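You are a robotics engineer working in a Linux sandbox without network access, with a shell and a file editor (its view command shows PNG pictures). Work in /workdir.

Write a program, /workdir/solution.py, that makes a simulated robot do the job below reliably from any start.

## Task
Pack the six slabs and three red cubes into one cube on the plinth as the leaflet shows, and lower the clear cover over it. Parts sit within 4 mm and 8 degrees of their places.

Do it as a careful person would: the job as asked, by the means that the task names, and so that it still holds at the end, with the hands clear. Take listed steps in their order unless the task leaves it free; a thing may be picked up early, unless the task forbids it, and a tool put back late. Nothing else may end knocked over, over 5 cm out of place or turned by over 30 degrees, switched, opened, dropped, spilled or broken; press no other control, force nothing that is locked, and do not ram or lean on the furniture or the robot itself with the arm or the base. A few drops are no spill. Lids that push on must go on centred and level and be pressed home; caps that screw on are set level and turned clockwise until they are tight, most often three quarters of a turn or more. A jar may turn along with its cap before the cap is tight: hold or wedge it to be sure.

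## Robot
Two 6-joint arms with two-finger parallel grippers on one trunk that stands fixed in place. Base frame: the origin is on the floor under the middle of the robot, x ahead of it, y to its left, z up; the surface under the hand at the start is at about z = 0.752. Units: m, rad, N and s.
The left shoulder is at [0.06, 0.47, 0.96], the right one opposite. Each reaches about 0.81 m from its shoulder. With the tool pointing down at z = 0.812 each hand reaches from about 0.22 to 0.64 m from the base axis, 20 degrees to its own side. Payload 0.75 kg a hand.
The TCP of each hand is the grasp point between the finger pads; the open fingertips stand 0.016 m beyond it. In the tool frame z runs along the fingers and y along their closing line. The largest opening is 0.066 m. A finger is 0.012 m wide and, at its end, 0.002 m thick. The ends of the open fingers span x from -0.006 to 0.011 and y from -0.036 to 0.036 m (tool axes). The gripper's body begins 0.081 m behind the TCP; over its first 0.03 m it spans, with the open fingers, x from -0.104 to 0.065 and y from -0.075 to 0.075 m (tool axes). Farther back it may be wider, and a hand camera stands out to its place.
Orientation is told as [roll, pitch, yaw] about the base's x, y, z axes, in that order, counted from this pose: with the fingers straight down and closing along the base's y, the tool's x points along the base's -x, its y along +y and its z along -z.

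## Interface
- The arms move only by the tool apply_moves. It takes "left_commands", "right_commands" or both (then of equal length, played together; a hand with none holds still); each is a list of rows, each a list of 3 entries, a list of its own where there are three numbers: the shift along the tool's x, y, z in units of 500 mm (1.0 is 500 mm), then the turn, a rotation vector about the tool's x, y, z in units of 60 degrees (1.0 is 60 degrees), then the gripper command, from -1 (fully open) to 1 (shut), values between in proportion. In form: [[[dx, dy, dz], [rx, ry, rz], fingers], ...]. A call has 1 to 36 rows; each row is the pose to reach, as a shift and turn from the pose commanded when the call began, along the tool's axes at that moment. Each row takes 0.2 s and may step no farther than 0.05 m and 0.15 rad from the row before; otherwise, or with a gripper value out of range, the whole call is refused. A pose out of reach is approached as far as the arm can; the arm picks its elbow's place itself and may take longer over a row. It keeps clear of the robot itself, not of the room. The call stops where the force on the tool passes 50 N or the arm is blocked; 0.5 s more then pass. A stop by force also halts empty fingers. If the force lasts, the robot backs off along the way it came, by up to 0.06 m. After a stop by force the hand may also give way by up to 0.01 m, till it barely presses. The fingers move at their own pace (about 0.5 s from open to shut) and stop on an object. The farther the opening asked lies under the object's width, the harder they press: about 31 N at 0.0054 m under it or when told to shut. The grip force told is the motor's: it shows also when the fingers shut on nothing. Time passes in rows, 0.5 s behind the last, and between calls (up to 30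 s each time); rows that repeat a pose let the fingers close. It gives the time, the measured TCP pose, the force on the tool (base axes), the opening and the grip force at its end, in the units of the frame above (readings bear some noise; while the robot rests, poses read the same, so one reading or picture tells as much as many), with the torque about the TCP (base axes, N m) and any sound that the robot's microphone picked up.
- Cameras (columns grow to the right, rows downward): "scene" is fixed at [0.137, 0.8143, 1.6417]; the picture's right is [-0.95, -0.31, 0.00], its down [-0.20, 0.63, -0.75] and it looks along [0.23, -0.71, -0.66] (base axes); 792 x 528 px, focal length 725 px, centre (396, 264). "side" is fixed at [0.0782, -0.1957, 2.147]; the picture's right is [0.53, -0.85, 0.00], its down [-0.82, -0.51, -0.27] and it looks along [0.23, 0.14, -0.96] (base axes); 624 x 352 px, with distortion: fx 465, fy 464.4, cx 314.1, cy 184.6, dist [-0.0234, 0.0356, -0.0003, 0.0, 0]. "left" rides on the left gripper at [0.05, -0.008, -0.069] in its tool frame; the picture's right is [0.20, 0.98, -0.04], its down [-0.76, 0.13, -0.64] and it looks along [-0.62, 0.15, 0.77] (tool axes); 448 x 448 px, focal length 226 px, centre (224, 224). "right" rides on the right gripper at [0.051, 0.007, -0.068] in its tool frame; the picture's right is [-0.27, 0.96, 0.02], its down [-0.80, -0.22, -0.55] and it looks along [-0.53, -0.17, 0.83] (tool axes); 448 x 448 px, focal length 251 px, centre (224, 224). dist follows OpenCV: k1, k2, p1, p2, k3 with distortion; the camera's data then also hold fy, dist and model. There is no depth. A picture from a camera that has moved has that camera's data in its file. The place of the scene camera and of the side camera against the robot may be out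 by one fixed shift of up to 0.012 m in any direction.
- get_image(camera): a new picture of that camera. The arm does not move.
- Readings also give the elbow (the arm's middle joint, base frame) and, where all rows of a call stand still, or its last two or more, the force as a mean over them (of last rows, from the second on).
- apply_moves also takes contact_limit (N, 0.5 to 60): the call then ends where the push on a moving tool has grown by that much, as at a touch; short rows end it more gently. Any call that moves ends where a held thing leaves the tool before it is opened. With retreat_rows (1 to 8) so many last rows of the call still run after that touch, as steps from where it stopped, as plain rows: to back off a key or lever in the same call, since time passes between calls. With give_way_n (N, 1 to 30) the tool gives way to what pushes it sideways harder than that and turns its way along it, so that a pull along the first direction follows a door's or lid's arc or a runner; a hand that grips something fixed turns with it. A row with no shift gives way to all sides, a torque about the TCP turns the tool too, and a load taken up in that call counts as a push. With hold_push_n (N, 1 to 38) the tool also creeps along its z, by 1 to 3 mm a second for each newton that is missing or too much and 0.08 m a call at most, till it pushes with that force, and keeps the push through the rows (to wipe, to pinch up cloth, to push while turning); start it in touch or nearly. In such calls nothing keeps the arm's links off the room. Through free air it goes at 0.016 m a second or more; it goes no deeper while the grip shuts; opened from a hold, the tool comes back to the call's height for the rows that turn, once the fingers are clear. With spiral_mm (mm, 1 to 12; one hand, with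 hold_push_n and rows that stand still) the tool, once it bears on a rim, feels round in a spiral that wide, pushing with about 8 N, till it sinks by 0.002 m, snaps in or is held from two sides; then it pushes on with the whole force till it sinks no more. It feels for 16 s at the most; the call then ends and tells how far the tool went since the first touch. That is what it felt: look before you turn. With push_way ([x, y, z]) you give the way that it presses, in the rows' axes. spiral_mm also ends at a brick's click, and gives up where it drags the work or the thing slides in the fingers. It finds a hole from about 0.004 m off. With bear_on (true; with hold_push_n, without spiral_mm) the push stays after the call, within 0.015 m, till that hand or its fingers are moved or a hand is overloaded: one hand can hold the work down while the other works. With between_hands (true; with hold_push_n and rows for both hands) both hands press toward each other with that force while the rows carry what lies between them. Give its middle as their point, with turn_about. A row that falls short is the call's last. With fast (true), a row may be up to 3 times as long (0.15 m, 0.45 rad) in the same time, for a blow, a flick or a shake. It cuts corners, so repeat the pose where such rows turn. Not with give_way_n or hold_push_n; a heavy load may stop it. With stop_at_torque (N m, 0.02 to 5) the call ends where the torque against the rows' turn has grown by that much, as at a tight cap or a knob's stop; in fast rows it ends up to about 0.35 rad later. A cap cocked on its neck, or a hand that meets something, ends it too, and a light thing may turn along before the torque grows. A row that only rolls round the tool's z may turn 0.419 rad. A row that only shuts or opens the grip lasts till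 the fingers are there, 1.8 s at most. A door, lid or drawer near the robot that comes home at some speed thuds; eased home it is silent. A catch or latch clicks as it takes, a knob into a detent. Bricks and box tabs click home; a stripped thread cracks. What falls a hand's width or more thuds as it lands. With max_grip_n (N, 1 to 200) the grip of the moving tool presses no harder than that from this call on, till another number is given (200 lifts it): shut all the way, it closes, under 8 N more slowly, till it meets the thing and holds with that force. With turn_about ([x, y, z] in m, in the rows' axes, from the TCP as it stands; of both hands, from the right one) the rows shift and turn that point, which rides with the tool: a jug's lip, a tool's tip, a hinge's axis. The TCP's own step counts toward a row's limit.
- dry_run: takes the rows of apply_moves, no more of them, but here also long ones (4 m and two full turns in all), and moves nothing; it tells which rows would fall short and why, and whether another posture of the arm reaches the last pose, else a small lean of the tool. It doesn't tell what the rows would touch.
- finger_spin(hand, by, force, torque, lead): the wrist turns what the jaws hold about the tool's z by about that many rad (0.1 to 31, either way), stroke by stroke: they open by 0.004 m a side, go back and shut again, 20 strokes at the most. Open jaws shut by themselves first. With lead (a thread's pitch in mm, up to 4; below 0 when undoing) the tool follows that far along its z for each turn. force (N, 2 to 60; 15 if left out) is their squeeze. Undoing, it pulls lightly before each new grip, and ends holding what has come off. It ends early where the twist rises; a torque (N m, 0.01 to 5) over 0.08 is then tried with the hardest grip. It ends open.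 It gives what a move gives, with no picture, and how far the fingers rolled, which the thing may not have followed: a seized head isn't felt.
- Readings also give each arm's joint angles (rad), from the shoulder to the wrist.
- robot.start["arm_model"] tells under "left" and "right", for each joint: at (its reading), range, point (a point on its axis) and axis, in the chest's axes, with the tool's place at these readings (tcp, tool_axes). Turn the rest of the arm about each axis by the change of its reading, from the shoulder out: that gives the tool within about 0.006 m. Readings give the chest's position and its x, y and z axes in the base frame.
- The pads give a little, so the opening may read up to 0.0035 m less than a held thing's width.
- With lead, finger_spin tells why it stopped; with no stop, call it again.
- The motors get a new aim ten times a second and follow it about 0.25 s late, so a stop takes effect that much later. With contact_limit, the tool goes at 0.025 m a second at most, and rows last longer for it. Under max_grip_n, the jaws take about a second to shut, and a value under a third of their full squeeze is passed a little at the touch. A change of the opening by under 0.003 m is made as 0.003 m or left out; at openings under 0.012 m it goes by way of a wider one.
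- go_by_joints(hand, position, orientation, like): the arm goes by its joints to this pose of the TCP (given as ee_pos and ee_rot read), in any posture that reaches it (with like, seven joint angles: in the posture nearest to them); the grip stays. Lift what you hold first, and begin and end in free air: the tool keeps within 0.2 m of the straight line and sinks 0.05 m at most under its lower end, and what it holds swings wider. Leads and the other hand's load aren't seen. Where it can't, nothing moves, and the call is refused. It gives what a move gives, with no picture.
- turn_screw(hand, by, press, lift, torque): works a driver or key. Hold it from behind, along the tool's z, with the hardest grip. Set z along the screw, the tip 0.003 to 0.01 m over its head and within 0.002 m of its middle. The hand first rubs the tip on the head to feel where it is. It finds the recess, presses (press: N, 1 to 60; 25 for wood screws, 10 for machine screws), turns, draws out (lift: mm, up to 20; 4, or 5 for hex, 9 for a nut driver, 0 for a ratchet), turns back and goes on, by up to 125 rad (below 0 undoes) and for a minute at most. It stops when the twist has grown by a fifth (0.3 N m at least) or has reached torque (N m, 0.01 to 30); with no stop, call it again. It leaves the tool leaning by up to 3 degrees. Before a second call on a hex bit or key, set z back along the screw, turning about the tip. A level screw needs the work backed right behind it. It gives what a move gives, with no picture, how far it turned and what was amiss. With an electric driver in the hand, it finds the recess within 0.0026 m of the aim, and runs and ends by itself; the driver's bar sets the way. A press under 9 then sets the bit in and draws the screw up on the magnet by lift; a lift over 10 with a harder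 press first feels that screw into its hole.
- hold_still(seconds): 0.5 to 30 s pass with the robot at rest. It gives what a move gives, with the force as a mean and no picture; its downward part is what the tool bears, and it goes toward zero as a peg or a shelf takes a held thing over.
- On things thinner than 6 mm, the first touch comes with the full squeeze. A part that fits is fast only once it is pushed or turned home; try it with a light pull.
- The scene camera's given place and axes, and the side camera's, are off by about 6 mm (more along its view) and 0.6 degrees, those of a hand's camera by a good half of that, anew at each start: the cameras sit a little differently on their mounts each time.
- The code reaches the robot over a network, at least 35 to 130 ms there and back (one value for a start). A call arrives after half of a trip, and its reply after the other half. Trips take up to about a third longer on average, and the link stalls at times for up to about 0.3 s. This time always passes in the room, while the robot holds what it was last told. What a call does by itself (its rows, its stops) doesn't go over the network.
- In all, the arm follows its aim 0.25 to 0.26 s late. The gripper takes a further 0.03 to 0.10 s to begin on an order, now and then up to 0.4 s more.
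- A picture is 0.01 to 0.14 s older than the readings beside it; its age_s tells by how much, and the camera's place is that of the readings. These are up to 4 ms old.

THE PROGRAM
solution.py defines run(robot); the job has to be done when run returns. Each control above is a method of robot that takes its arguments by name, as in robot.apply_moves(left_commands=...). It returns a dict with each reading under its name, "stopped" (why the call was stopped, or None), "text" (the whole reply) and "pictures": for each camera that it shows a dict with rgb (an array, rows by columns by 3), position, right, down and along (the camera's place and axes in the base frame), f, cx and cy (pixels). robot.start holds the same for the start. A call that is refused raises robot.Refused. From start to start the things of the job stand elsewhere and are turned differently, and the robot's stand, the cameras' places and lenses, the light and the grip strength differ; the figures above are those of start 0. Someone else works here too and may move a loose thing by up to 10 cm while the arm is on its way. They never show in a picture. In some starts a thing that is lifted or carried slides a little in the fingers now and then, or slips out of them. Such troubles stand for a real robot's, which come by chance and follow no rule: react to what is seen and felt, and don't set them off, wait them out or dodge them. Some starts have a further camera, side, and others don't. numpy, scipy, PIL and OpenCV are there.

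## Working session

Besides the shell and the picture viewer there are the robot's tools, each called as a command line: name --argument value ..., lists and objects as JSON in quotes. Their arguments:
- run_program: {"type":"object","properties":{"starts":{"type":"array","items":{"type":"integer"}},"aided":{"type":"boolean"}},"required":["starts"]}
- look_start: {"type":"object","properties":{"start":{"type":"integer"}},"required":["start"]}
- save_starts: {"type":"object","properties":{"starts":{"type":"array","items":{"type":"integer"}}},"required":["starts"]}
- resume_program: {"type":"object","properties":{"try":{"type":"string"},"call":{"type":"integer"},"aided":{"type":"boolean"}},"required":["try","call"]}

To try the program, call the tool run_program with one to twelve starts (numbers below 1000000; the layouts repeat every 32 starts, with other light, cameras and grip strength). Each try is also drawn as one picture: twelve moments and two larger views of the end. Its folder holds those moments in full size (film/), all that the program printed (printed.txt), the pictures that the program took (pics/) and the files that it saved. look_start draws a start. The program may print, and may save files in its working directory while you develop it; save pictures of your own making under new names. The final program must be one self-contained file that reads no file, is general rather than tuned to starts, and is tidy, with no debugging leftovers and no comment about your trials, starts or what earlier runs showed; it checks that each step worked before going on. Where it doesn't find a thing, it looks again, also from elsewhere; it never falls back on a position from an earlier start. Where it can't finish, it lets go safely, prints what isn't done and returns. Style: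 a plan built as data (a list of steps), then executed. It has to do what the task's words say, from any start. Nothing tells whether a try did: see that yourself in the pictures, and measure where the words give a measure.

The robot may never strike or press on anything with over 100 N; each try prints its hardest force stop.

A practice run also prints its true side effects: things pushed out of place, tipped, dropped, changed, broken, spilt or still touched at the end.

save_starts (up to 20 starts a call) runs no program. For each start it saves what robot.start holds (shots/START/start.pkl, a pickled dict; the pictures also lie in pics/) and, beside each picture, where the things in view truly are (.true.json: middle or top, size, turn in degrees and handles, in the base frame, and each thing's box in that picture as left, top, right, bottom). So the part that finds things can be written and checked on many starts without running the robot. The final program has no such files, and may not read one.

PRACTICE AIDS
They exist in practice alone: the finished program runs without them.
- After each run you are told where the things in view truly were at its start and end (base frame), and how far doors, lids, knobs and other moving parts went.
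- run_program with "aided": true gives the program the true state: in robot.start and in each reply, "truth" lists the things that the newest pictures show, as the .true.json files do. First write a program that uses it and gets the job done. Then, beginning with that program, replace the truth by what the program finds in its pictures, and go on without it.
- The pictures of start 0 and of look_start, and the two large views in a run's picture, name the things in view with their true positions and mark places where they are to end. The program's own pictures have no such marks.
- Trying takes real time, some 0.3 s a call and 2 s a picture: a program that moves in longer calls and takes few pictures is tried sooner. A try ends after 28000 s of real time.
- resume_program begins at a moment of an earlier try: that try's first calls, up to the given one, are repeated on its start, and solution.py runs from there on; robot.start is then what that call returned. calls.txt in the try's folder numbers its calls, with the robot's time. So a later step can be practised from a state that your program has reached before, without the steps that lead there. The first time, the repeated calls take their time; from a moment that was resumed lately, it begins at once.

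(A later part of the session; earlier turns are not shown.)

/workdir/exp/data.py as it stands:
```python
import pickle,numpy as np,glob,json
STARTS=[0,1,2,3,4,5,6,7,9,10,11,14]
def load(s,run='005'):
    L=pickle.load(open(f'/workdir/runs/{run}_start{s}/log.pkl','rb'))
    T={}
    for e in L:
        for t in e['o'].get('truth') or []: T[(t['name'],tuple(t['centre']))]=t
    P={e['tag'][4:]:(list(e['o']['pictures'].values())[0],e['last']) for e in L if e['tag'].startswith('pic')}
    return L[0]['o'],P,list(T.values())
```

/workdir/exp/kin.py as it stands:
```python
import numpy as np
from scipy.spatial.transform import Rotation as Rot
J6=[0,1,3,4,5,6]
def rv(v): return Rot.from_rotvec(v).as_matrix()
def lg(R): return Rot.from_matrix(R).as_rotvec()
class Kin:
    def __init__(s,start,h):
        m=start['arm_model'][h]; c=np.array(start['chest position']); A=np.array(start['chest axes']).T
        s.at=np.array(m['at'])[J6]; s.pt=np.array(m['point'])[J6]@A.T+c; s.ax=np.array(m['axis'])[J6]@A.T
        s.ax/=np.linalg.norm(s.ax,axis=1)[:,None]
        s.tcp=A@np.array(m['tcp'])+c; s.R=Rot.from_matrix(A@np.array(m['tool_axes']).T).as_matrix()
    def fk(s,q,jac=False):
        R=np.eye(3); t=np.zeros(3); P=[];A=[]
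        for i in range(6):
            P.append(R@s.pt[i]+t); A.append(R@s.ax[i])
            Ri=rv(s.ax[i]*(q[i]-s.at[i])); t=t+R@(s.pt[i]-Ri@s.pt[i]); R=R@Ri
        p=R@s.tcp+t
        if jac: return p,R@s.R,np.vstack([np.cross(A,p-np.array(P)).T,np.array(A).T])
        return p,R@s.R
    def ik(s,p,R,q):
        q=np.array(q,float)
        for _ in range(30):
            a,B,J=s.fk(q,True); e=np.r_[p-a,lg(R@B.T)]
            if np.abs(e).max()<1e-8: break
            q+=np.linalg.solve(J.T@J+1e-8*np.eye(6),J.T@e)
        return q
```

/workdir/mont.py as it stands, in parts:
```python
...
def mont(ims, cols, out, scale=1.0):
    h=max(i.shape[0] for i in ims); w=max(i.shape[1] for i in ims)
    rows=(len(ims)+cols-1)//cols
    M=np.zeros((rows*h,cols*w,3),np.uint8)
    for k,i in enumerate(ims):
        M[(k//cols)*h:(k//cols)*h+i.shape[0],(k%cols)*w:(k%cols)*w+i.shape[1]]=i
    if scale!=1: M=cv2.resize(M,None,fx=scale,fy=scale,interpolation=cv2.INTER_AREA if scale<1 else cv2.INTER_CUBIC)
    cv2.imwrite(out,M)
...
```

View /workdir/tmp/c.png

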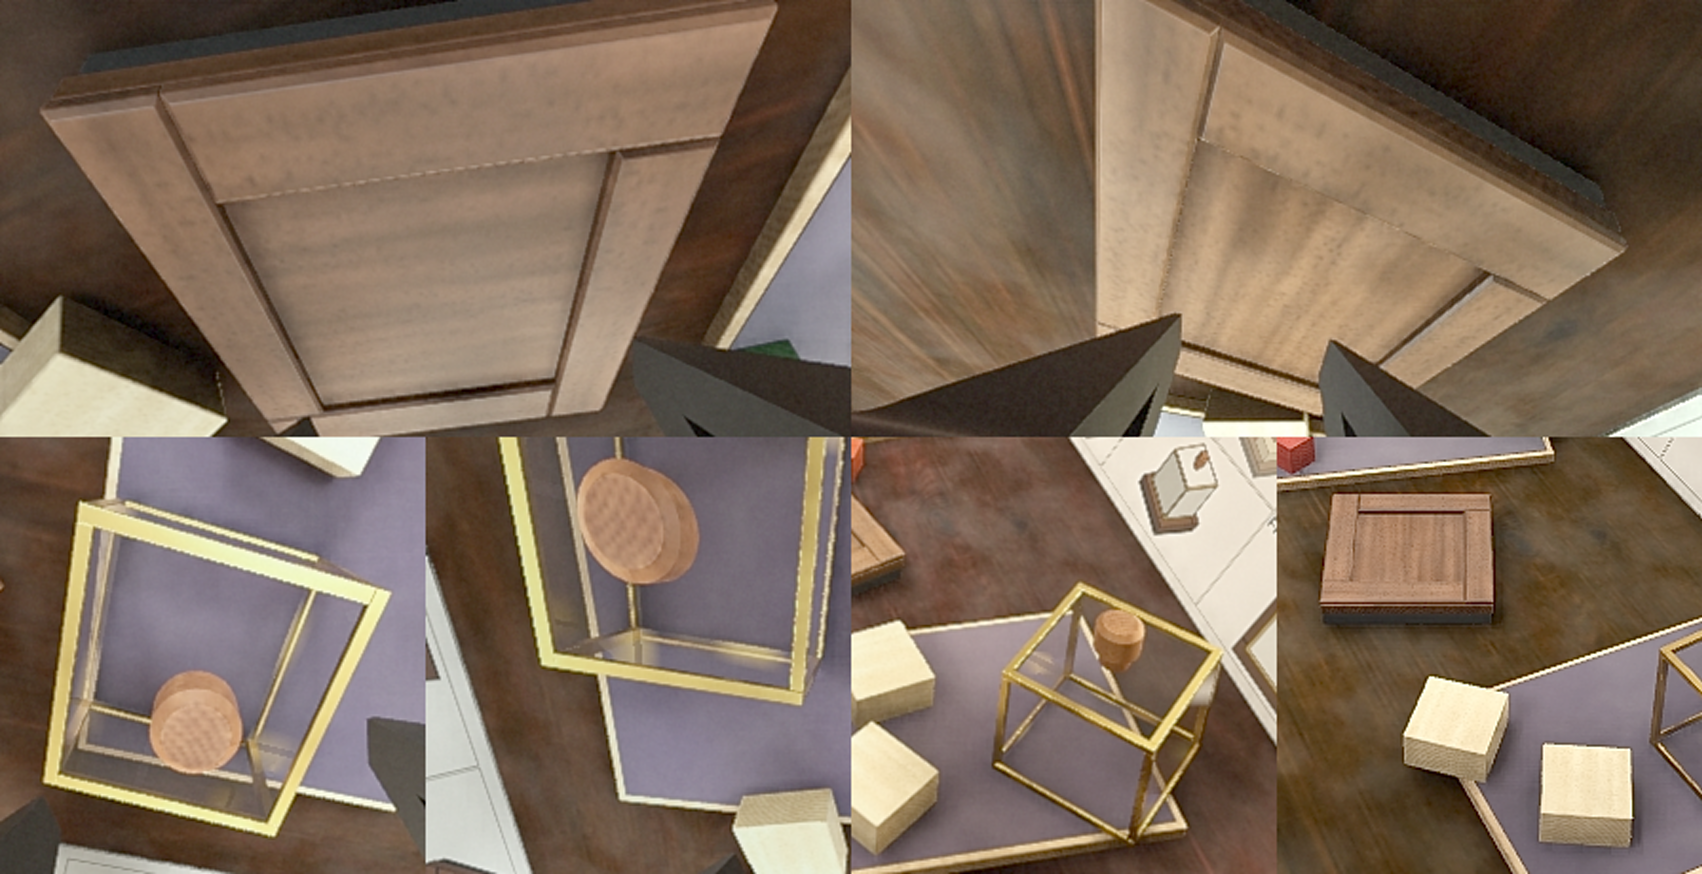

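```bash
cd /workdir; mkdir -p src
cat > exp/v0.py <<'E'
# quick per-view camera fit against the truth, to learn the arm's error structure
import numpy as np, cv2, itertools
from scipy.spatial.transform import Rotation as Rot
from kin import *
from data import *
def chans(rgb):
    L=np.log(rgb.astype(np.float32)+20); r,g,b=L[...,0],L[...,1],L[...,2]
    return dict(red=r-g,green=g-(r+b)/2,blue=(b-r)*.7,light=(r+g+b)/6)
def box_edges(h):
    E=[]
    for a in range(3):
        b,c=(a+1)%3,(a+2)%3
        for s,t in itertools.product((-1,1),repeat=2):
            n1=np.eye(3)[b]*s; n2=np.eye(3)[c]*t; m=(n1+n2)*(h-.0003); d=np.eye(3)[a]*h[a]
            E.append((m-d,m+d,n1,n2))
    return E
def bodies(T):
    B=[]
    k=np.mean([t['size'][0]/.11 for t in T if 'plinth' in t['name']]+[t['size'][2]/.1012 for t in T if 'cover' in t['name']])
    for t in T:
        n=t['name']
        if t.get('tilt',1)%90: continue
        if 'slab' in n or n=='red cube' or 'plinth' in n or 'board' in n:
            h=np.array(t['size'])/2
            if 'plinth' in n: h=np.array([.055,.055,.012])*k
            E=box_edges(h); c=n.split()[0]
            if c not in('red','green','blue'): c='light'; E=[e for e in E if e[2][2]+e[3][2]>.5]
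            B.append(dict(n=n,c=c,p=np.array(t['centre']),R=rv([0,0,np.radians(t['yaw'])]),h=h,E=E))
    return B
def proj(X,p,R,f): Y=(X-p)@R; return Y[...,:2]/np.maximum(Y[...,2:],.01)*f+223.5
def samp(im,uv): 
    s=uv.shape[:-1]; uv=uv.astype(np.float32).reshape(s[0],-1,2); o=cv2.remap(im,uv,None,cv2.INTER_LINEAR,borderMode=cv2.BORDER_CONSTANT); return o.reshape(s+im.shape[2:])
def fmask(p,R,f,tp,tR,w):
    m=np.ones((448,448),np.float32)
    for s in(-1,1):
        P=np.array([[x,s*(w/2+y),z] for z,xs,ys in[(.016,(-.006,.006),(0,.003)),(-.045,(-.018,.02),(0,.035))] for x in xs for y in ys])
        cv2.fillConvexPoly(m,cv2.convexHull(proj(P@tR.T+tp,p,R,f).astype(np.int32)),0)
    return cv2.erode(m,np.ones((21,21)))
def points(B,p):
    X=[];D=[];N=[];C=[]
    for b in B:
        for a,e,n1,n2 in b['E']:
            v=(p-b['p'])@b['R']-(a+e)/2; f1,f2=v@n1>0,v@n2>0
            if not(f1 or f2) or (f1 and f2 and b['c']!='light'): continue
            n=int(np.clip(np.linalg.norm(e-a)/.006,4,14)); x=a+(e-a)*np.linspace(.12,.88,n)[:,None]
            X+=list(x@b['R'].T+b['p']); D+=[b['R']@(e-a)/np.linalg.norm(e-a)]*n; C+=[b['c']]*n
            N+=[b['R']@((n1+n2)*[1,1,0] if b['c']=='light' else n2 if f1 else n1)]*n
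    X,D,N,C=map(np.array,(X,D,N,C)); ok=np.ones(len(X),bool)
    for b in B:
        o=(p-b['p'])@b['R']; d=(X-p)@b['R']; h=b['h']-.001
        t1,t2=(-h-o)/d,(h-o)/d; lo=np.minimum(t1,t2).max(1); hi=np.maximum(t1,t2).min(1); ok&=~((lo<hi)&(lo<.99)&(hi>0))
    return X[ok],D[ok],N[ok],C[ok]
def fit(pic,rd,h,B,rng=np.random.default_rng(0)):
    p=pic['position'].copy(); R=Rot.from_matrix(np.array([pic['right'],pic['down'],pic['along']]).T).as_matrix(); f=pic['f']
    tp=np.array(rd[h+'_ee_pos']); tR=Rot.from_euler('xyz',rd[h+'_ee_rot']).as_matrix()@np.diag([-1,1,-1])
    m=fmask(p,R,f,tp,tR,rd[h+'_grip_width']); ch=chans(pic['rgb']); t=tp.copy(); Q=np.eye(3)
    cov=np.diag([.007]*3+[.04]*3)**2
    for sig in (8,6,5,4,3,3,2,2,1.5,0,0,0):
        X,D,N,C=points(B,p); uv=proj(X,p,R,f); ok=(np.abs(uv-224)<240).all(1); X,D,N,C,uv=X[ok],D[ok],N[ok],C[ok],uv[ok]
        d=proj(X+D*1e-4,p,R,f)-uv; n=np.c_[d[:,1],-d[:,0]]/np.linalg.norm(d,axis=1)[:,None]; n*=np.sign(((proj(X+N*1e-4,p,R,f)-uv)*n).sum(1))[:,None]
        J=np.stack([(proj(X-1e-5*(np.eye(3)[i] if i<3 else np.cross(np.eye(3)[i-3],X-t)),p,R,f)-uv)/1e-5 for i in range(6)],-1)
        if sig:
            th=rng.multivariate_normal(np.zeros(6),cov,1200); U=uv[:,None]+(J@th.T).transpose(0,2,1); S=np.zeros(len(th))
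            for c in set(C):
                g=cv2.GaussianBlur(ch[c],(0,0),.8); G=np.dstack([cv2.Sobel(g,-1,1,0),cv2.Sobel(g,-1,0,1)])/8; a=np.linalg.norm(G,axis=2,keepdims=True); G=G*a/(a*a+.03**2)*m[...,None]
                k=np.round(np.arctan2(n[:,1],n[:,0])/np.pi*6).astype(int)%12
                for o in set(k[C==c]):
                    e=cv2.GaussianBlur(np.maximum(0,-G@np.float32([np.cos(o*np.pi/6),np.sin(o*np.pi/6)]))**4,(0,0),sig); S+=samp(e,U[(C==c)&(k==o)]).sum(0)
            el=th[np.argsort(-S)[:25]]; x=el.mean(0); cov=np.cov(el.T)*1.2+cov*.1
        else:
            s=np.arange(-3,3.01,.25); U=uv[:,None]+n[:,None]*s[:,None]; im=cv2.GaussianBlur(pic['rgb'].astype(np.float32),(0,0),.7)
            g=np.linalg.norm(samp(im,U+n[:,None]*.5)-samp(im,U-n[:,None]*.5),axis=2); r=s[g.argmax(1)]; w0=(g.max(1)>6)*(np.abs(r)<3)*(samp(m,uv[:,None])[:,0]>.99)*(np.abs(uv-224)<218).all(1)
            A=np.einsum('ni,nij->nj',n,J); x=np.zeros(6)
            for _ in range(6):
                w=w0/(1+((r-A@x)/.8)**2); H=A.T@(A*w[:,None])+np.diag([1e4]*3+[1e2]*3); x=np.linalg.solve(H,A.T@(w*r))
            q=w.sum()/max(1,w0.sum())
        dR=rv(x[3:]); p=t+x[:3]+dR@(p-t); t=t+x[:3]; R=dR@R; Q=dR@Q
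    return dict(p=p,R=R,err=np.r_[t-tp,lg(Q)],q=q,n=w0.sum(),H=H,tp=tp,tR=tR,m=m)
if __name__=='__main__':
    np.set_printoptions(suppress=True,linewidth=200); out={}
    for s in STARTS:
        st,P,T=load(s); B=bodies(T)
        for tag,(pic,rd) in P.items():
            if 'survey' in tag: out[s,tag]=r=fit(pic,rd,tag.split()[0],B)
            if 'survey' in tag and s in(0,3): print(s,tag,(r['err'][:3]*1000).round(1),np.degrees(r['err'][3:]).round(1),round(r['q'],2),r['n'])
    pickle.dump(out,open('tmp/truecams.pkl','wb'))
E
time python3 exp/v0.py
```

```text
0 left survey 0 [-2.4  4.4  1.6] [-4.4  3.4  0.6] 0.77 245
0 left survey 1 [-2.5  5.7  3.2] [-4.6  3.5  0. ] 0.7 222
0 left survey 2 [-0.7  5.5  2.3] [-4.7  3.6  0.5] 0.79 333
0 left survey 3 [-2.5  4.4  4.2] [-3.7  3.6 -0.1] 0.77 184
0 left survey 4 [-0.9  9.   4.9] [-3.2  4.8 -0.2] 0.78 214
0 left survey 5 [-0.2  7.7  5.2] [-2.3  4.6 -0.5] 0.78 187
0 left survey 6 [1.2 9.4 3.3] [-3.3  4.7  0.1] 0.71 133
0 left survey 7 [ 0.8 10.6  3.6] [-2.7  4.2  0.4] 0.81 114
0 right survey 0 [-1.2 -3.4 -2. ] [-2.1 -1.  -0.3] 0.73 78
0 right survey 1 [-2.8 -1.3 -0.6] [-2.4 -1.3 -0.2] 0.78 82
0 right survey 2 [-0.2 -2.7  0.4] [-2.4 -0.5 -0.3] 0.8 345
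0 right survey 3 [-1.7 -0.3 -1.1] [-2.6 -1.5 -0.5] 0.82 76
0 right survey 4 [-0.8 -1.5 -1.1] [-2.4 -1.7 -0.4] 0.76 259
0 right survey 5 [-0.5 -0.3 -1.9] [-2.5 -1.7 -0.5] 0.74 117
0 right survey 6 [ 3.2 -3.  -1.7] [-2.2 -0.8 -0.2] 0.77 173
0 right survey 7 [-1.9 -1.9 -1.9] [-2.4 -1.2 -0.4] 0.76 193
3 left survey 0 [ 1.   2.2 -1.1] [-2.2  0.9  3.4] 0.78 190
3 left survey 1 [0.2 3.8 1.3] [-2.   1.   3.1] 0.81 188
3 left survey 2 [ 1.  -0.1  0.9] [-2.   1.1  3.2] 0.72 358
3 left survey 3 [-1.4  4.1  2. ] [-1.6  1.2  3. ] 0.75 197
3 left survey 4 [1.6 3.5 1.7] [-1.4  1.6  2.7] 0.79 240
3 left survey 5 [2.8 5.1 1.7] [-1.1  2.   2.7] 0.77 188
3 left survey 6 [0.7 0.3 2.7] [-1.1  1.5  3.1] 0.75 214
3 left survey 7 [3.  3.8 2.3] [-1.6  1.8  3. ] 0.75 176
3 right survey 0 [-5.7 -2.   9.3] [-0.7 -1.   0.5] 0.8 132
3 right survey 1 [-5.8  2.  10.2] [-1.3 -1.4  0.4] 0.76 163
3 right survey 2 [-2.3 -4.3 11.1] [-1.6  0.   0.5] 0.8 348
3 right survey 3 [-2.1  4.2 10.2] [-1.7 -1.9  0.4] 0.82 121
3 right survey 4 [-4.6  0.1 11.1] [-1.1 -1.1  0.3] 0.77 295
3 right survey 5 [-4.7  3.9 11.6] [-1.  -1.8  0.2] 0.78 183
3 right survey 6 [-1.2 -3.1 13.8] [-1.6 -0.5  0.3] 0.78 196
3 right survey 7 [-7.1 -0.4 10.3] [-1.4 -1.   0.4] 0.82 225
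real	2m36.974s
user	2m36.050s
sys	0m1.024s
```

```bash
cd /workdir; cat > exp/an3.py <<'E'
import sys; sys.path.insert(0,'exp')
from v0 import *
np.set_printoptions(suppress=True,linewidth=220)
C=pickle.load(open('tmp/truecams.pkl','rb')); RES=[];TH=[]
def skew(v): return np.array([[0,-v[2],v[1]],[v[2],0,-v[0]],[-v[1],v[0],0]])
mounts={}
for s in STARTS:
    st,P,T=load(s)
    for h in('left','right'):
        K=Kin(st,h); sig=np.r_[[.03]*6,[.002]*3,[.004]*3,[.003]*3]; H=np.diag(sig**-2); b=np.zeros(15); Bs=[]
        for k in range(8):
            r=C[s,f'{h} survey {k}']; pic,rd=P[f'{h} survey {k}']; q=np.array(rd[h+'_joint angles'])[J6]
            J=K.fk(q,True)[2]; tR=r['tR']; c=pic['position']-r['tp']
            B=np.c_[J,np.r_[tR,np.zeros((3,3))],np.r_[skew(c)@tR,tR],np.eye(6)[:,:3]]
            W=np.linalg.inv(np.linalg.inv(r['H'])*4+np.diag([.0007]*3+[.004]*3)**2); Bs.append((B,r,W,J))
        w=np.ones(8)
        for it in range(5):
            th=np.linalg.solve(H+sum(x*B.T@W@B for x,(B,r,W,J) in zip(w,Bs)),sum(x*B.T@W@r['err'] for x,(B,r,W,J) in zip(w,Bs)))
            res=np.array([r['err']-B@th for B,r,W,J in Bs]); w=np.array([1/(1+e@W@e/20) for e,(B,r,W,J) in zip(res,Bs)])
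        RES.append(res); TH.append(th); mounts[s,h]=th[6:12]
        print(s,h[0],np.degrees(th[:6]).round(1),(th[6:9]*1e3).round(1),(th[12:]*1e3).round(1),'res',(np.abs(res[:,:3]).max(0)*1e3).round(1),np.degrees(np.abs(res[:,3:]).max(0)).round(1),((pic['position']-r['tp'])@tR*1e3).round(),pic['f'])
RES=np.vstack(RES); print(np.median(np.abs(RES),0)*1.48*[1e3,1e3,1e3,57,57,57]); print(np.std(TH,0)*1e3)
pickle.dump(mounts,open('tmp/mounts.pkl','wb'))
E
python3 exp/an3.py; python3 - <<'E'
import sys; sys.path.insert(0,'exp')
from v0 import *; from mont import mont
ims=[]
for s,h in((0,'left'),(7,'right')):
    st,P,T=load(s)
    for k in range(3):
        pic,rd=P[f'{h} fingers {k}']; p=pic['position']; R=np.array([pic['right'],pic['down'],pic['along']]).T
        tp=np.array(rd[h+'_ee_pos']); tR=Rot.from_euler('xyz',rd[h+'_ee_rot']).as_matrix()@np.diag([-1,1,-1]); w=rd[h+'_grip_width']
        im=(255*(pic['rgb'][...,::-1]/255.)**.6).astype(np.uint8).copy()
        for sg in(-1,1):
            for x,c in((-.006,(0,0,255)),(.006,(0,255,0))):
                for u in proj(np.array([[x,sg*w/2,z] for z in(.016,0,-.02,-.04)])@tR.T+tp,p,R,pic['f']): cv2.circle(im,tuple(u.round().astype(int)),2,c,-1)
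        ims.append(im)
mont(ims,3,'tmp/a.png')
E
```

```text
0 l [-1.8 -0.7  0.5  5.4  1.  -2.6] [ 1.7  0.6 -0.5] [ 5.   4.4 -0.4] res [1.4 0.8 1.3] [0.4 0.3 0.1] [ 50.  -8. -69.] 225.8
0 r [ 0.7  0.6 -0.3 -2.5  0.7  1.4] [ 1.6  0.4 -1.3] [0.3 1.4 1.2] res [2.4 1.2 2. ] [0.5 0.7 0.2] [ 52.   6. -68.] 250.9
1 l [-0.4 -0.8  0.6  1.5  0.8  3.7] [-2.4  2.8  1.2] [ 3.4  0.7 -2.1] res [1.6 1.  2. ] [0.5 0.7 0.1] [ 47. -15. -69.] 216.4
1 r [-0.6 -0.7  0.8  3.2 -1.3 -2.5] [-1.3  0.3  1.4] [-0.2 -3.4 -2.6] res [3.8 1.5 1.5] [0.4 1.1 0.3] [ 55.  17. -70.] 246.4
2 l [ 0.7 -0.4  0.7 -1.7 -1.4 -0.2] [-0.2  0.1  0. ] [-1.3 -0.6 -0.7] res [1.5 0.9 1.1] [0.3 0.5 0.2] [ 54. -16. -68.] 216.8
2 r [ 0.3  0.1  0.  -0.5 -0.2  0.4] [-0.2  4.3  0.1] [ 0.2  0.2 -0.3] res [6.  6.3 3.2] [1.4 1.9 1.5] [ 48.   7. -71.] 205.2
3 l [-0.8 -0.5  0.4  2.2  0.1  1.8] [-1.6  1.6 -0.1] [ 1.7  1.6 -0.6] res [0.9 0.8 2.1] [0.4 0.2 0.2] [ 52. -14. -71.] 244.6
3 r [ 0.7 -0.4 -0.5 -1.9  1.   0.6] [ 3.3  2.8 -2.4] [-0.2  0.9  2.5] res [2.2 2.  2.3] [0.7 0.6 0.1] [ 50.  15. -72.] 202.4
4 l [-1.1 -0.   0.4  3.1  0.1 -0.1] [-4.7  2.  -0.8] [1.3 1.7 0.6] res [1.8 1.2 1.4] [0.6 0.6 0.2] [ 55. -14. -68.] 205.6
4 r [-0.1 -0.6  0.6  1.2 -1.2  1.6] [-0.5  1.9  1.5] [-0.5 -0.8 -2.3] res [2.7 2.  3.6] [0.8 0.6 0.4] [ 47.  16. -70.] 240.3
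5 l [-0.4 -0.8  0.7  1.6 -1.3  0.9] [ 4.1  0.6 -0.8] [-1.2  1.7 -0.1] res [2.2 1.1 1.7] [0.6 0.7 0.2] [ 51. -16. -68.] 215.2
5 r [-0.2 -0.2  0.2  0.9 -1.4 -0.6] [-4.   1.8 -0.2] [-3.9  0.1 -0.3] res [1.  3.2 0.6] [0.8 0.3 0.1] [ 52.  15. -67.] 243.9
6 l [ 2.2  0.5 -0.2 -6.9 -0.7  0.9] [-0.3  3.   0.7] [-0.2 -4.6 -0.8] res [2.  1.  1.5] [0.4 0.5 0.2] [ 50. -18. -74.] 198.5
6 r [-0.7 -0.3  0.5  3.5 -1.6  2. ] [-7.5 -1.9  1.6] [-1.  -2.7 -2.4] res [2.7 1.8 2.6] [0.4 0.9 0.5] [ 49.  13. -69.] 214.3
7 l [ 0.6  0.3 -0.2 -2.   0.8  2.5] [ 1.6 -1.4 -2.1] [ 2.4 -1.   2.1] res [1.1 2.5 1.4] [0.6 0.5 0.2] [ 56. -12. -72.] 212.1
7 r [ 1.1  0.4  0.3 -3.8  0.6 -0.6] [-2.5  0.9  0.3] [ 3.2  2.8 -0.2] res [4.5 2.1 2.9] [0.9 1.5 0.6] [ 48.  11. -70.] 216.6
9 l [-0.  -0.7  0.6  0.4 -0.4  0.9] [ 2.5  0.1 -0.8] [0.7 0.2 0. ] res [0.8 2.  1.1] [0.6 0.3 0.2] [ 49. -19. -68.] 206.8
9 r [ 1.1  0.2  0.  -3.2 -0.5 -1.4] [-5.1  1.   1.2] [-2.4  2.  -1.4] res [1.4 1.9 2.3] [0.5 0.6 0.3] [ 50.  11. -68.] 221.4
10 l [ 1.1  0.3  0.  -4.   0.5  1.3] [ 0.2  1.5 -1.3] [ 1.9 -2.9  1.5] res [2.  1.4 1.1] [0.3 0.8 0.2] [ 55. -12. -69.] 211.2
10 r [ 0.4  0.6 -0.6 -1.8  2.  -1.8] [ 2.9  1.4 -0.9] [4.5 1.2 1.6] res [3.1 1.9 1.9] [0.6 1.1 0.5] [ 47.  16. -69.] 210.9
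11 l [-0.  -0.8  0.7  1.  -3.3 -0.4] [ 1.3 -0.   0.3] [-7.2  1.1 -0.8] res [1.1 1.8 2. ] [0.4 0.4 0.4] [ 53. -15. -69.] 234.8
11 r [-0.3 -0.4  0.6  1.  -0.2 -2.7] [-1.1 -0.7 -0.5] [ 2.  -0.7  0.2] res [2.7 2.4 3.8] [0.7 0.9 0.3] [ 56.  17. -74.] 223.1
14 l [-1.2 -0.8  0.4  3.9  0.8  2.5] [-0.1  2.4  0.6] [ 2.6  3.2 -0.9] res [1.8 1.1 1.9] [0.5 0.6 0.2] [ 46. -17. -70.] 233.9
14 r [-0.1 -0.  -0.5  0.1  3.1  1.8] [ 0.4  2.8 -1.7] [ 7.7 -0.4  1.6] res [6.3 6.  4.3] [1.6 1.  0.8] [ 50.  17. -71.] 234.5
[0.85319473 0.88007333 0.89450182 0.22429309 0.30832814 0.1208686 ]
[15.18604845  8.39166239  7.46068287 50.18476062 22.96506577 29.55278342  2.76671462  1.44670094  1.1111599   2.93081973  2.90747991  0.54337678  2.99514279  2.09394087  1.39450917]
```

View /workdir/tmp/a.png

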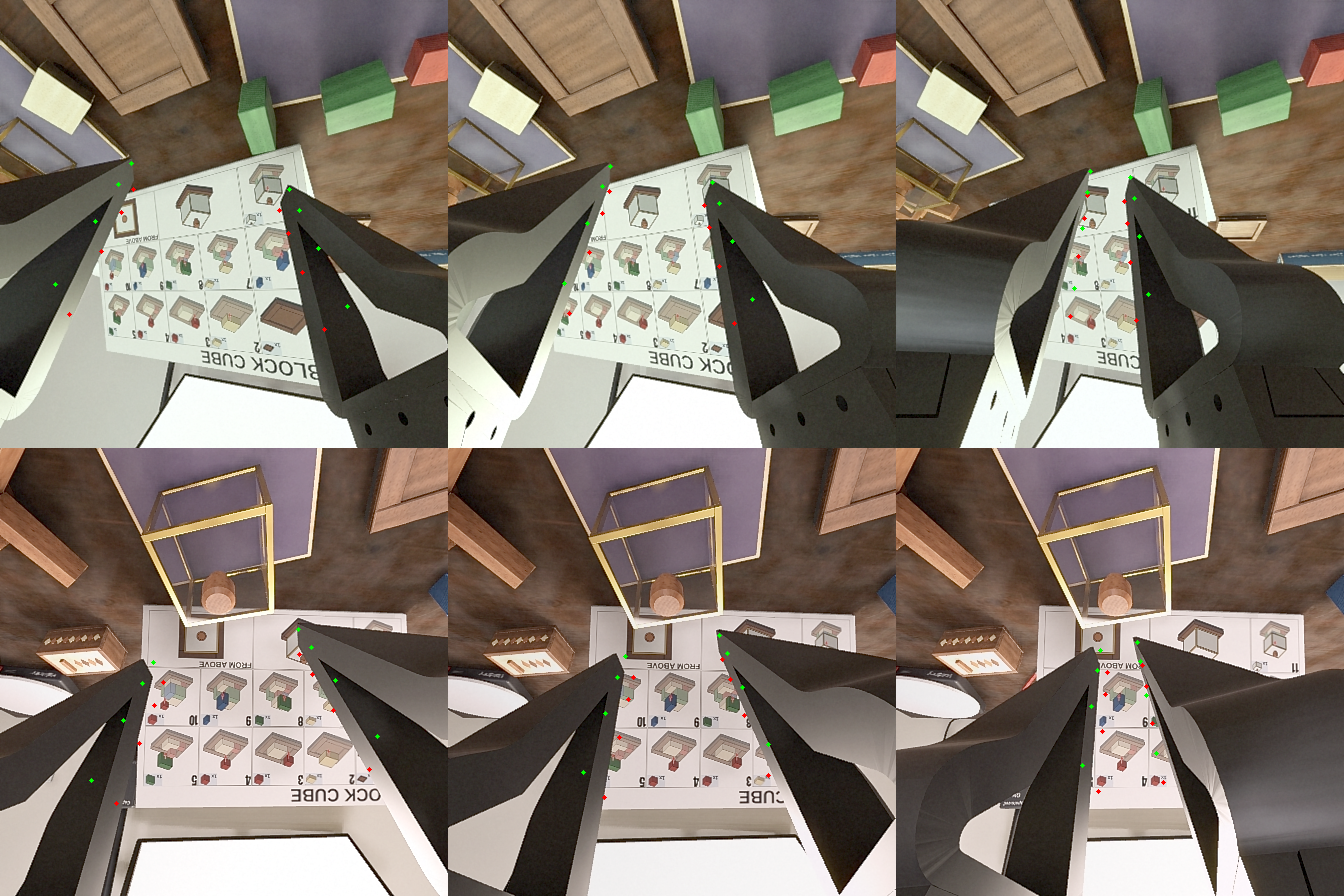

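```bash
cd /workdir
cat > exp/an4.py <<'E'
import sys; sys.path.insert(0,'exp')
from v0 import *; from mont import mont
np.set_printoptions(suppress=True,linewidth=220)
C=pickle.load(open('tmp/truecams.pkl','rb')); S={}; acc={}
def add(n,im): acc.setdefault(n,[]).append(im)
for s in STARTS:
    st,P,T=load(s); k=np.mean([t['size'][0]/.11 for t in T if 'plinth' in t['name']]+[t['size'][2]/.1012 for t in T if 'cover' in t['name']])
    for tag,(pic,rd) in P.items():
        if 'survey' not in tag: continue
        r=C[s,tag]; im=cv2.GaussianBlur(pic['rgb'].astype(np.float32),(0,0),1.5)
        pl=[t for t in T if 'plinth' in t['name']][0]
        for t in T+[dict(name='table',centre=[.33,y,pl['foot_top_z'][0]],size=[0,0,0]) for y in(-.1,0,.05)]:
            if 'size' not in t: continue
            X=np.array(t['centre'])+[0,0,t['size'][2]/2]; u=proj(X,r['p'],r['R'],pic['f']).round().astype(int)
            if not((u>5).all() and (u<442).all() and r['m'][u[1],u[0]]>0 and np.linalg.norm(X-r['p'])<.34): continue
            S.setdefault(t['name'],[]).append(im[u[1],u[0]])
            g=np.arange(-64,64.01,.25)/1000*k; G=np.stack(np.meshgrid(g,-g),-1)
            for n,z in(('plinth',.012),('cover',.0734-.0506)):
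                if n in t['name'] and np.linalg.norm(X-r['p'])<.26:
                    W=np.dstack([G,np.full(G.shape[:2],z*k)])@rv([0,0,np.radians(t['yaw'])]).T+t['centre']
                    add(n,(np.linalg.norm(X-r['p']),samp(pic['rgb'],proj(W,r['p'],r['R'],pic['f']))[...,::-1]))
for n in('red cube','green slab','blue slab','cream slab','cube puzzle plinth','clear cover','purple parts board','table','ell-shaped cube piece','small corner cube piece'):
    c=np.array(S[n]); hsv=cv2.cvtColor(c[None]/255,cv2.COLOR_RGB2HSV)[0]; hsv[:,0]=(hsv[:,0]+40)%360-40
    print(n,len(c),'H',np.percentile(hsv[:,0],[2,10,50,90,98]).round(),'S',np.percentile(hsv[:,1],[2,10,50,90,98]).round(2),'V',np.percentile(hsv[:,2],[2,10,50,90,98]).round(2),'r-g',np.percentile(np.log((c[:,0]+20)/(c[:,1]+20)),[2,10,50,90,98]).round(2))
mont([i for n in acc for d,i in sorted(acc[n],key=lambda x:x[0])[:9:3]],3,'tmp/a.png')
# front edge of the robot's plate
import json
for s,pts in((3,[(995,130),(995,500)]),(2,[(100,128),(780,240)])):
    j=json.load(open(f'shots/{s}/pics/000_scene.json')); R=np.array([j['right'],j['down'],j['along']]).T
    for u in pts:
        d=R@[(u[0]-396)/j['f'],(u[1]-264)/j['f'],1]; print([(np.array(j['position'])+d*(z-j['position'][2])/d[2]).round(3) for z in(.80,.833)])
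E
python3 exp/an4.py
```

```text
red cube 188 H [-6.  5. 10. 14. 16.] S [0.39 0.46 0.66 0.77 0.82] V [0.62 0.7  0.87 0.97 0.99] r-g [0.3  0.46 0.7  0.89 0.97]
green slab 99 H [ 81.  89. 103. 120. 132.] S [0.23 0.28 0.38 0.47 0.49] V [0.54 0.57 0.69 0.86 0.97] r-g [-0.41 -0.36 -0.27 -0.16 -0.11]
blue slab 113 H [204. 206. 213. 221. 226.] S [0.23 0.31 0.46 0.54 0.56] V [0.55 0.62 0.79 0.9  0.95] r-g [-0.44 -0.38 -0.26 -0.15 -0.08]
cream slab 148 H [33. 37. 51. 60. 72.] S [0.06 0.11 0.21 0.35 0.41] V [0.63 0.79 0.93 1.   1.  ] r-g [-0.04 -0.    0.03  0.11  0.16]
cube puzzle plinth 91 H [11. 20. 25. 31. 38.] S [0.39 0.44 0.54 0.6  0.67] V [0.35 0.38 0.51 0.64 0.69] r-g [0.18 0.21 0.31 0.42 0.47]
clear cover 50 H [12. 19. 25. 33. 38.] S [0.31 0.44 0.57 0.64 0.69] V [0.54 0.6  0.66 0.88 0.93] r-g [0.18 0.22 0.34 0.47 0.54]
purple parts board 147 H [-38. -33. 214. 299. 312.] S [0.11 0.16 0.24 0.5  0.58] V [0.13 0.19 0.34 0.59 0.82] r-g [-0.37 -0.25  0.1   0.23  0.3 ]
table 244 H [-1.  6. 21. 28. 33.] S [0.32 0.39 0.56 0.74 0.79] V [0.18 0.22 0.29 0.38 0.5 ] r-g [0.2  0.26 0.33 0.45 0.54]
ell-shaped cube piece 30 H [16. 17. 24. 28. 30.] S [0.44 0.55 0.63 0.69 0.76] V [0.2  0.26 0.48 0.69 0.84] r-g [0.22 0.3  0.41 0.48 0.53]
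small corner cube piece 13 H [31. 33. 52. 57. 59.] S [0.2  0.22 0.28 0.36 0.66] V [0.23 0.56 0.83 0.88 0.89] r-g [0.   0.01 0.03 0.16 0.23]
[array([1.76 , 0.254, 0.8  ]), array([1.668, 0.195, 0.833])]
[array([ 0.907, -0.451,  0.8  ]), array([ 0.868, -0.467,  0.833])]
[array([ 0.127, -0.633,  0.8  ]), array([ 0.163, -0.597,  0.833])]
[array([0.133, 0.61 , 0.8  ]), array([0.169, 0.589, 0.833])]
```

View /workdir/tmp/a.png

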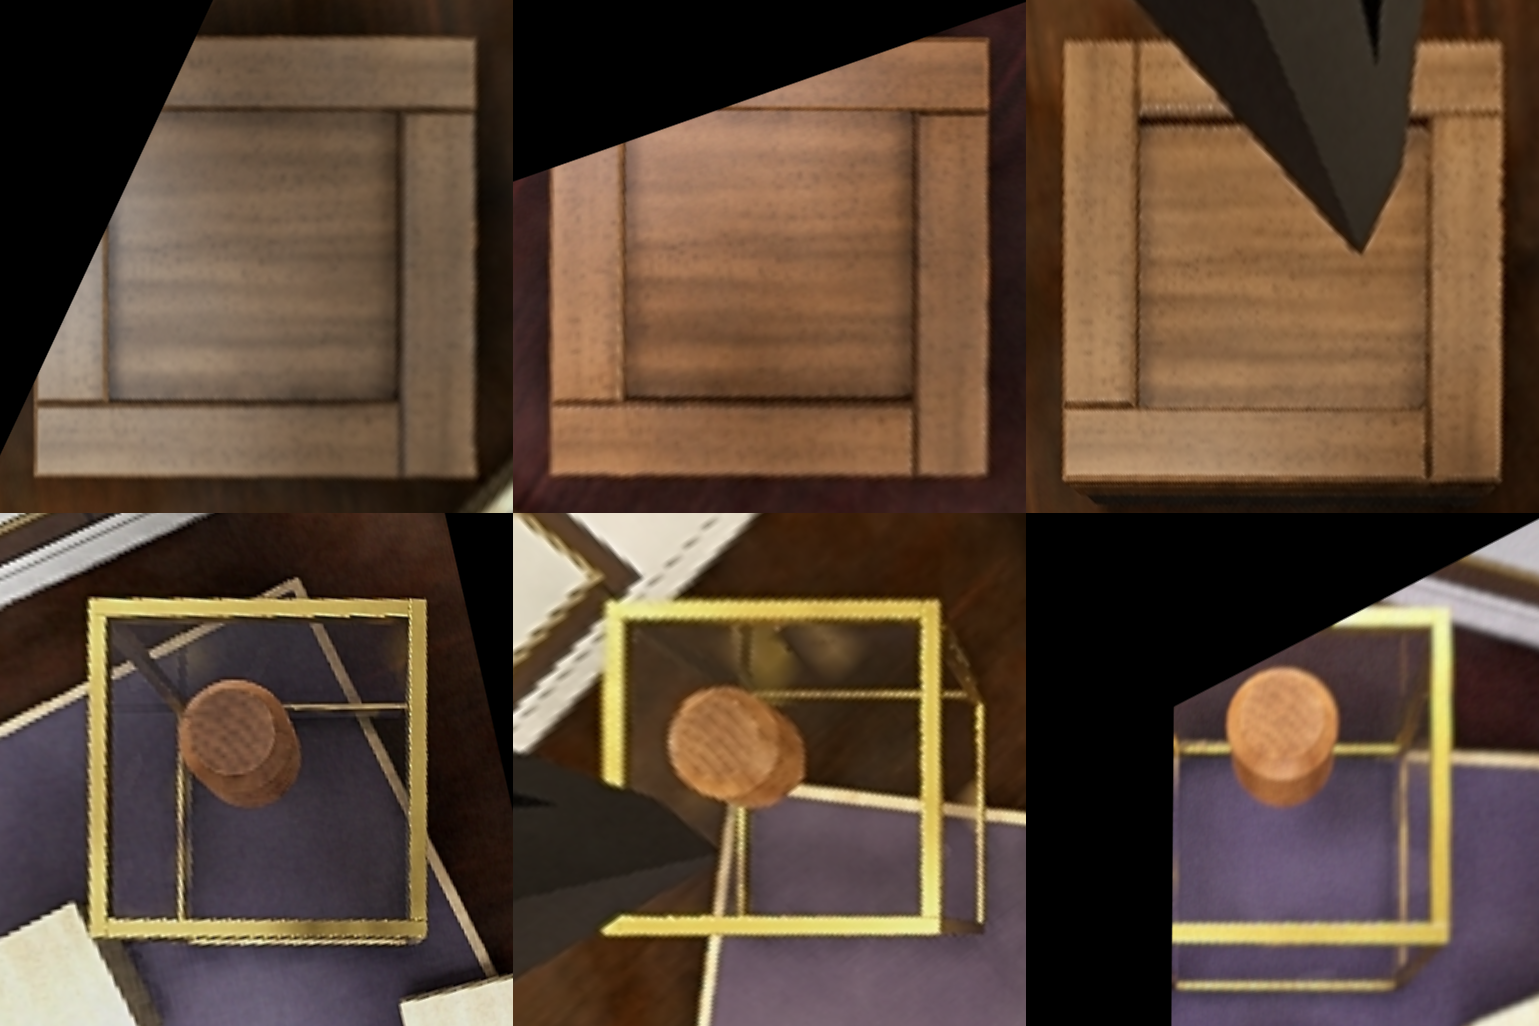

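```bash
cd /workdir
cat > src/a_geometry.py <<'E'
"""Packs the block cube on its plinth as the leaflet shows and lowers the cover over it.

The hand cameras follow the edges of all things of the job, and one Kalman filter holds their
poses together with the errors of the arms. The plinth is drawn into easy reach of both hands,
packed step by step, covered and pushed back. Each step is looked at before the next begins.
"""
import itertools
from collections import namedtuple

import cv2
import numpy as np
from scipy.spatial.transform import Rotation

MM = 0.001
DEG = np.pi / 180
X, Y, Z = np.eye(3)
FINGERS_DOWN = np.diag([-1.0, 1.0, -1.0])
inverse = np.linalg.inv
norm = np.linalg.norm


class Setback(Exception):
    """A move did not have the wanted result; the step may be tried again."""


# ---------------------------------------------------------------------------------- geometry

def rotation(vector):
    return cv2.Rodrigues(np.asarray(vector, float))[0]


def pose(position=(0, 0, 0), axes=np.eye(3)):
    matrix = np.eye(4)
    matrix[:3, :3], matrix[:3, 3] = axes, position
    return matrix


def carry(matrix, points):
    """Points given in a pose's own frame, in the frame that the pose is given in."""
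    return np.asarray(points) @ matrix[:3, :3].T + matrix[:3, 3]


def moved(matrix, shift=(0, 0, 0), turn=(0, 0, 0)):
    """The pose shifted, and turned about its own origin."""
    return pose(matrix[:3, 3] + shift, rotation(turn) @ matrix[:3, :3])


def twist(start, end):
    """The shift and the turn, six numbers, that lead from one pose to another."""
    turn = Rotation.from_matrix(end[:3, :3] @ start[:3, :3].T).as_rotvec()
    return np.r_[end[:3, 3] - start[:3, 3], turn]


def unit(vectors):
    return vectors / np.maximum(norm(vectors, axis=-1, keepdims=True), 1e-12)


def grid(*values):
    return np.stack(np.meshgrid(*values, indexing="ij"), -1).reshape(-1, len(values))


def box_distance(points, half):
    """Signed distance of points from a box about the origin."""
    beyond = np.abs(points) - half
    return norm(np.maximum(beyond, 0), axis=-1) + np.minimum(beyond.max(-1), 0)


# ------------------------------------------------------------------------------------ shapes
# The kit's proportions; its true size is one common factor, which is measured.

CELL = 24 * MM
PLAY = 0.2 * MM
PLINTH_HALF, PLINTH_HEIGHT = 55 * MM, 24 * MM
RECESS_HALF, RIM_HEIGHT = 36.4 * MM, 4 * MM
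COVER_HALF, COVER_HEIGHT, COVER_TRIM = 41.6 * MM, 75.2 * MM, 4 * MM
KNOB_RADIUS, KNOB_TOP = 11.8 * MM, 101.2 * MM
BOARD_HALF, BOARD_BORDER = np.array([85, 98, 5.4]) * MM, 5 * MM
FINGERTIP, WIDEST = 16 * MM, 66 * MM

PLAIN, LIGHT, DARK, RED, GREEN, BLUE, GOLD = range(7)
HUES = {"red": RED, "green": GREEN, "blue": BLUE, "cream": PLAIN}

# An edge joins two faces, which leave it along "wing" and "other". "outline" names the contrast
# that it shows against the background, "crease" that of the first face against the second.
Edge = namedtuple("Edge", "start end wing other bevel outline crease")
Shape = namedtuple("Shape", "edges solids half")


def shape(edges, solids, half):
    return Shape(Edge(*map(np.array, zip(*edges))), np.reshape(solids, (-1, 2, 3)), np.array(half))


def sides(half):
    """For each side of a rectangle: its outward direction and its two ends."""
    for out, along in ((X, Y), (Y, X), (-X, Y), (-Y, X)):
        yield out, (out - along) * half, (out + along) * half


def block_shape(colour, cells):
    half = np.array(cells) * CELL / 2 - PLAY * (X + Y)
    hue, up, bevel = HUES[colour], half * Z, 0.5 * MM
    edges = []
    for out, a, b in sides(half):
        edges.append(Edge(a + up, b + up, -out, -Z, bevel, hue or LIGHT, PLAIN if hue else LIGHT))
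        edges.append(Edge(a - up, b - up, -out, Z, bevel, hue, PLAIN))
    for corner in grid((-1, 1), (-1, 1), (0,)):
        edges.append(Edge(corner * half - up, corner * half + up, -corner * X, -corner * Y,
                          bevel, hue, PLAIN))
    return shape(edges, [(np.zeros(3), half)], half)


def plinth_shape():
    half = np.array([PLINTH_HALF, PLINTH_HALF, PLINTH_HEIGHT / 2])
    top, floor, bevel = half * Z, (half[2] - RIM_HEIGHT) * Z, 0.7 * MM
    edges, solids = [], [(-RIM_HEIGHT / 2 * Z, half - RIM_HEIGHT / 2 * Z)]
    for (out, a, b), (_, c, d) in zip(sides(PLINTH_HALF), sides(RECESS_HALF)):
        edges.append(Edge(a + top, b + top, -out, -Z, bevel, LIGHT, LIGHT))
        edges.append(Edge(c + top, d + top, out, -Z, bevel, PLAIN, LIGHT))
        solids.append(((a + top + d + floor) / 2, np.abs(a + top - d - floor) / 2))
    return shape(edges, solids, half)


def board_shape():
    top, edges = BOARD_HALF * Z, []
    for (out, a, b), (_, c, d) in zip(sides(BOARD_HALF), sides(BOARD_HALF - BOARD_BORDER)):
        edges.append(Edge(a + top, b + top, -out, -Z, 0.7 * MM, LIGHT, LIGHT))
        edges.append(Edge(c + top, d + top, out, out, 0, LIGHT, LIGHT))
    return shape(edges, [(np.zeros(3), BOARD_HALF)], BOARD_HALF)


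def cover_shape():
    """The gold trim round the top and along the corners; only the knob hides anything."""
    half = np.array([COVER_HALF, COVER_HALF, COVER_HEIGHT / 2])
    top, edges = half * Z, []
    for (out, a, b), (_, c, d) in zip(sides(COVER_HALF), sides(COVER_HALF - COVER_TRIM)):
        edges.append(Edge(a + top, b + top, -out, -Z, 0, GOLD, LIGHT))
        edges.append(Edge(c + top, d + top, out, out, 0, GOLD, GOLD))
    knob = np.array([KNOB_RADIUS, KNOB_RADIUS, (KNOB_TOP - COVER_HEIGHT) / 2])
    return shape(edges, [(top + knob * Z, knob)], half)


def finger_shape(opening):
    """The straight edges near the fingertips, in the tool's frame."""
    edges = []
    for side in (-1, 1):
        def point(x, y, z):
            return np.array([x * MM, side * (opening / 2 + y * MM), z * MM])
        out = side * Y
        edges += [Edge(point(-6.0, 0, 16), point(-16.0, 0, -24), X, X, 0, DARK, DARK),
                  Edge(point(-6.0, 0, 16), point(6.0, 0, 16), -Z, out, 0, DARK, PLAIN),
                  Edge(point(6.0, 1.0, 16), point(16.0, 9.0, -12), -X, -X, 0, DARK, DARK)]
    return shape(edges, [], np.zeros(3))


def finger_points(opening, side, depths):
    """Points on the surface of one finger, at these distances behind its tip."""
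    across, out, depth = grid((-1, -0.5, 0, 0.5, 1), (0, 1), depths).T
    half_width = 6 * MM + np.where(across > 0, 0.36, 0.25) * depth
    thickness = 2 * MM + 0.42 * depth
    return np.c_[across * half_width, side * (opening / 2 + out * thickness), FINGERTIP - depth]

E
cat > exp/fingerfit.py <<'E'
import sys; sys.path.insert(0,'exp')
from v0 import *; from mont import mont
np.set_printoptions(suppress=True,linewidth=220)
V=[]
for s in STARTS:
    st,P,T=load(s)
    for h in('left','right'):
        for k in range(3):
            pic,rd=P[f'{h} fingers {k}']; p=pic['position']; R=np.array([pic['right'],pic['down'],pic['along']]).T
            tp=np.array(rd[h+'_ee_pos']); tR=Rot.from_euler('xyz',rd[h+'_ee_rot']).as_matrix()@np.diag([-1,1,-1])
            V.append(dict(i=len(V)//3,p=(p-tp)@tR*1e3,R=tR.T@R,f=pic['f'],w=rd[h+'_grip_width']*1e3,g=cv2.GaussianBlur(pic['rgb'].mean(2).astype(np.float32),(0,0),.7),rgb=pic['rgb'],k=(s,h)))
NG=9; x=np.r_[[-6,-16,0,0,6,1,16,9,16],np.zeros(6*24)]; x0=x.copy()
sig=np.r_[[1,9,1,2,2,2,9,9,.3],np.tile([2,2,2,.004,.004,.004],24)]
def pts(x,v):
    g=x[:NG]; m=x[NG+6*v['i']:][:6]; out=[]
    for sd in(-1,1):
        P=lambda a,b,c:np.array([a,sd*(v['w']/2+b),c])
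        for a,b,w,n in((P(g[0],g[2],16),P(g[1],g[3],-24),[1,0,0],14),(P(-5,g[2],g[8]),P(5,g[2],g[8]),[0,0,-1],4),(P(g[4],g[5],16),P(g[6],g[7],-12),[-1,0,0],12)):
            X=a+(b-a)*np.linspace(.1,.9,n)[:,None]; out.append(np.stack([X,X+(b-a)*.01,X+np.array(w)*.1],1))
    return proj(np.vstack(out)*1e-3,(v['p']+m[:3])*1e-3,rv(m[3:])@v['R'],v['f'])
kind=np.tile(np.repeat([0,1,2],[14,4,12]),2)
for it,reach in enumerate((16,14,12,9,6,4,3,2,2)):
    H=np.diag(sig**-2.); b=H@(x0-x); rs=[]
    for v in V:
        U=pts(x,v); uv=U[:,0]; d=U[:,1]-uv; n=np.c_[d[:,1],-d[:,0]]/np.linalg.norm(d,axis=1)[:,None]; n*=-np.sign(((U[:,2]-uv)*n).sum(1))[:,None]
        s=np.arange(-reach,reach+.01,.25); W=uv[:,None]+n[:,None]*s[:,None]; a=samp(v['g'],W-n[:,None]*.5); g=(samp(v['g'],W+n[:,None]*.5)-a)/(1+(samp(v['g'],W-n[:,None]*5)/100)**2)
        r=s[g.argmax(1)]; ok=(g.max(1)>6)&(np.abs(uv-224)<205).all(1)&((kind!=1)|((np.repeat([-1,1],30)*(np.repeat([-1,1],30)*v['w']/2-v['p'][1])>8)&(it>2)))
        A=np.zeros((len(uv),len(x)))
        for j in list(range(NG))+list(range(NG+6*v['i'],NG+6*v['i']+6)):
            e=x.copy(); e[j]+=1e-4; A[:,j]=((pts(e,v)[:,0]-uv)*n).sum(1)/1e-4
        w=ok/(1+(r/(reach/3))**2)/4; H+=A.T@(A*w[:,None]); b+=A.T@(w*r); rs.append(np.where(ok,r,np.nan))
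    x=x+np.linalg.solve(H,b)
rs=np.array(rs); print(x[:NG].round(2),[np.nanmedian(np.abs(rs[:,kind==k])) for k in range(3)],[np.nanstd(rs[:,kind==k]).round(2) for k in range(3)])
M=x[NG:].reshape(-1,6); print(M[:,:3].round(1).T); print(M.std(0),np.sqrt(np.diag(np.linalg.inv(H)))[:NG+6].round(3))
ims=[]
for v in [V[i] for i in(0,1,2,45,46,47)]:
    im=cv2.resize((255*(v['rgb'][...,::-1]/255.)**.6).astype(np.uint8),None,fx=2,fy=2,interpolation=cv2.INTER_CUBIC)
    for u in pts(x,v)[:,0]: cv2.circle(im,tuple((u*2+.5).round().astype(int)),1,(0,0,255),-1)
    ims.append(im[280:600,200:700])
mont(ims,3,'tmp/a.png')
E
python3 exp/fingerfit.py
```

```text
[ -2.52 -16.19   0.06   3.79   7.73   1.12  13.3   13.64  16.03] [np.float64(0.25), np.float64(0.5), np.float64(0.5)] [np.float64(0.71), np.float64(1.0), np.float64(0.82)]
[[ 1.1  1.1 -3.3 -1.4 -1.6 -0.8 -2.3  2.2 -6.1 -0.6  3.1 -5.1 -0.4  5.8 -1.2 -2.9  1.5 -5.5 -1.   2.7  0.5 -1.7 -0.2  0.8]
 [ 0.5  0.4  2.3  0.7  0.4  5.   1.2  1.8  2.4  2.   0.8  2.9  2.9 -0.4 -0.4  1.4 -0.1  1.   0.9  2.1  0.3 -0.5  2.5  3.2]
 [-1.1  0.2  1.7  5.3  0.1  0.8 -0.5 -5.3  0.5  3.2 -3.7 -0.   3.4  2.5 -0.2  3.3 -3.1  3.2 -2.5  0.1  0.2 -1.6  0.1 -4.1]]
[2.7380896  1.33173846 2.57758127 0.00101218 0.00072312 0.00113339] [0.425 0.498 0.085 0.12  0.424 0.399 0.42  0.385 0.268 0.487 0.371 0.619 0.004 0.004 0.003]
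```

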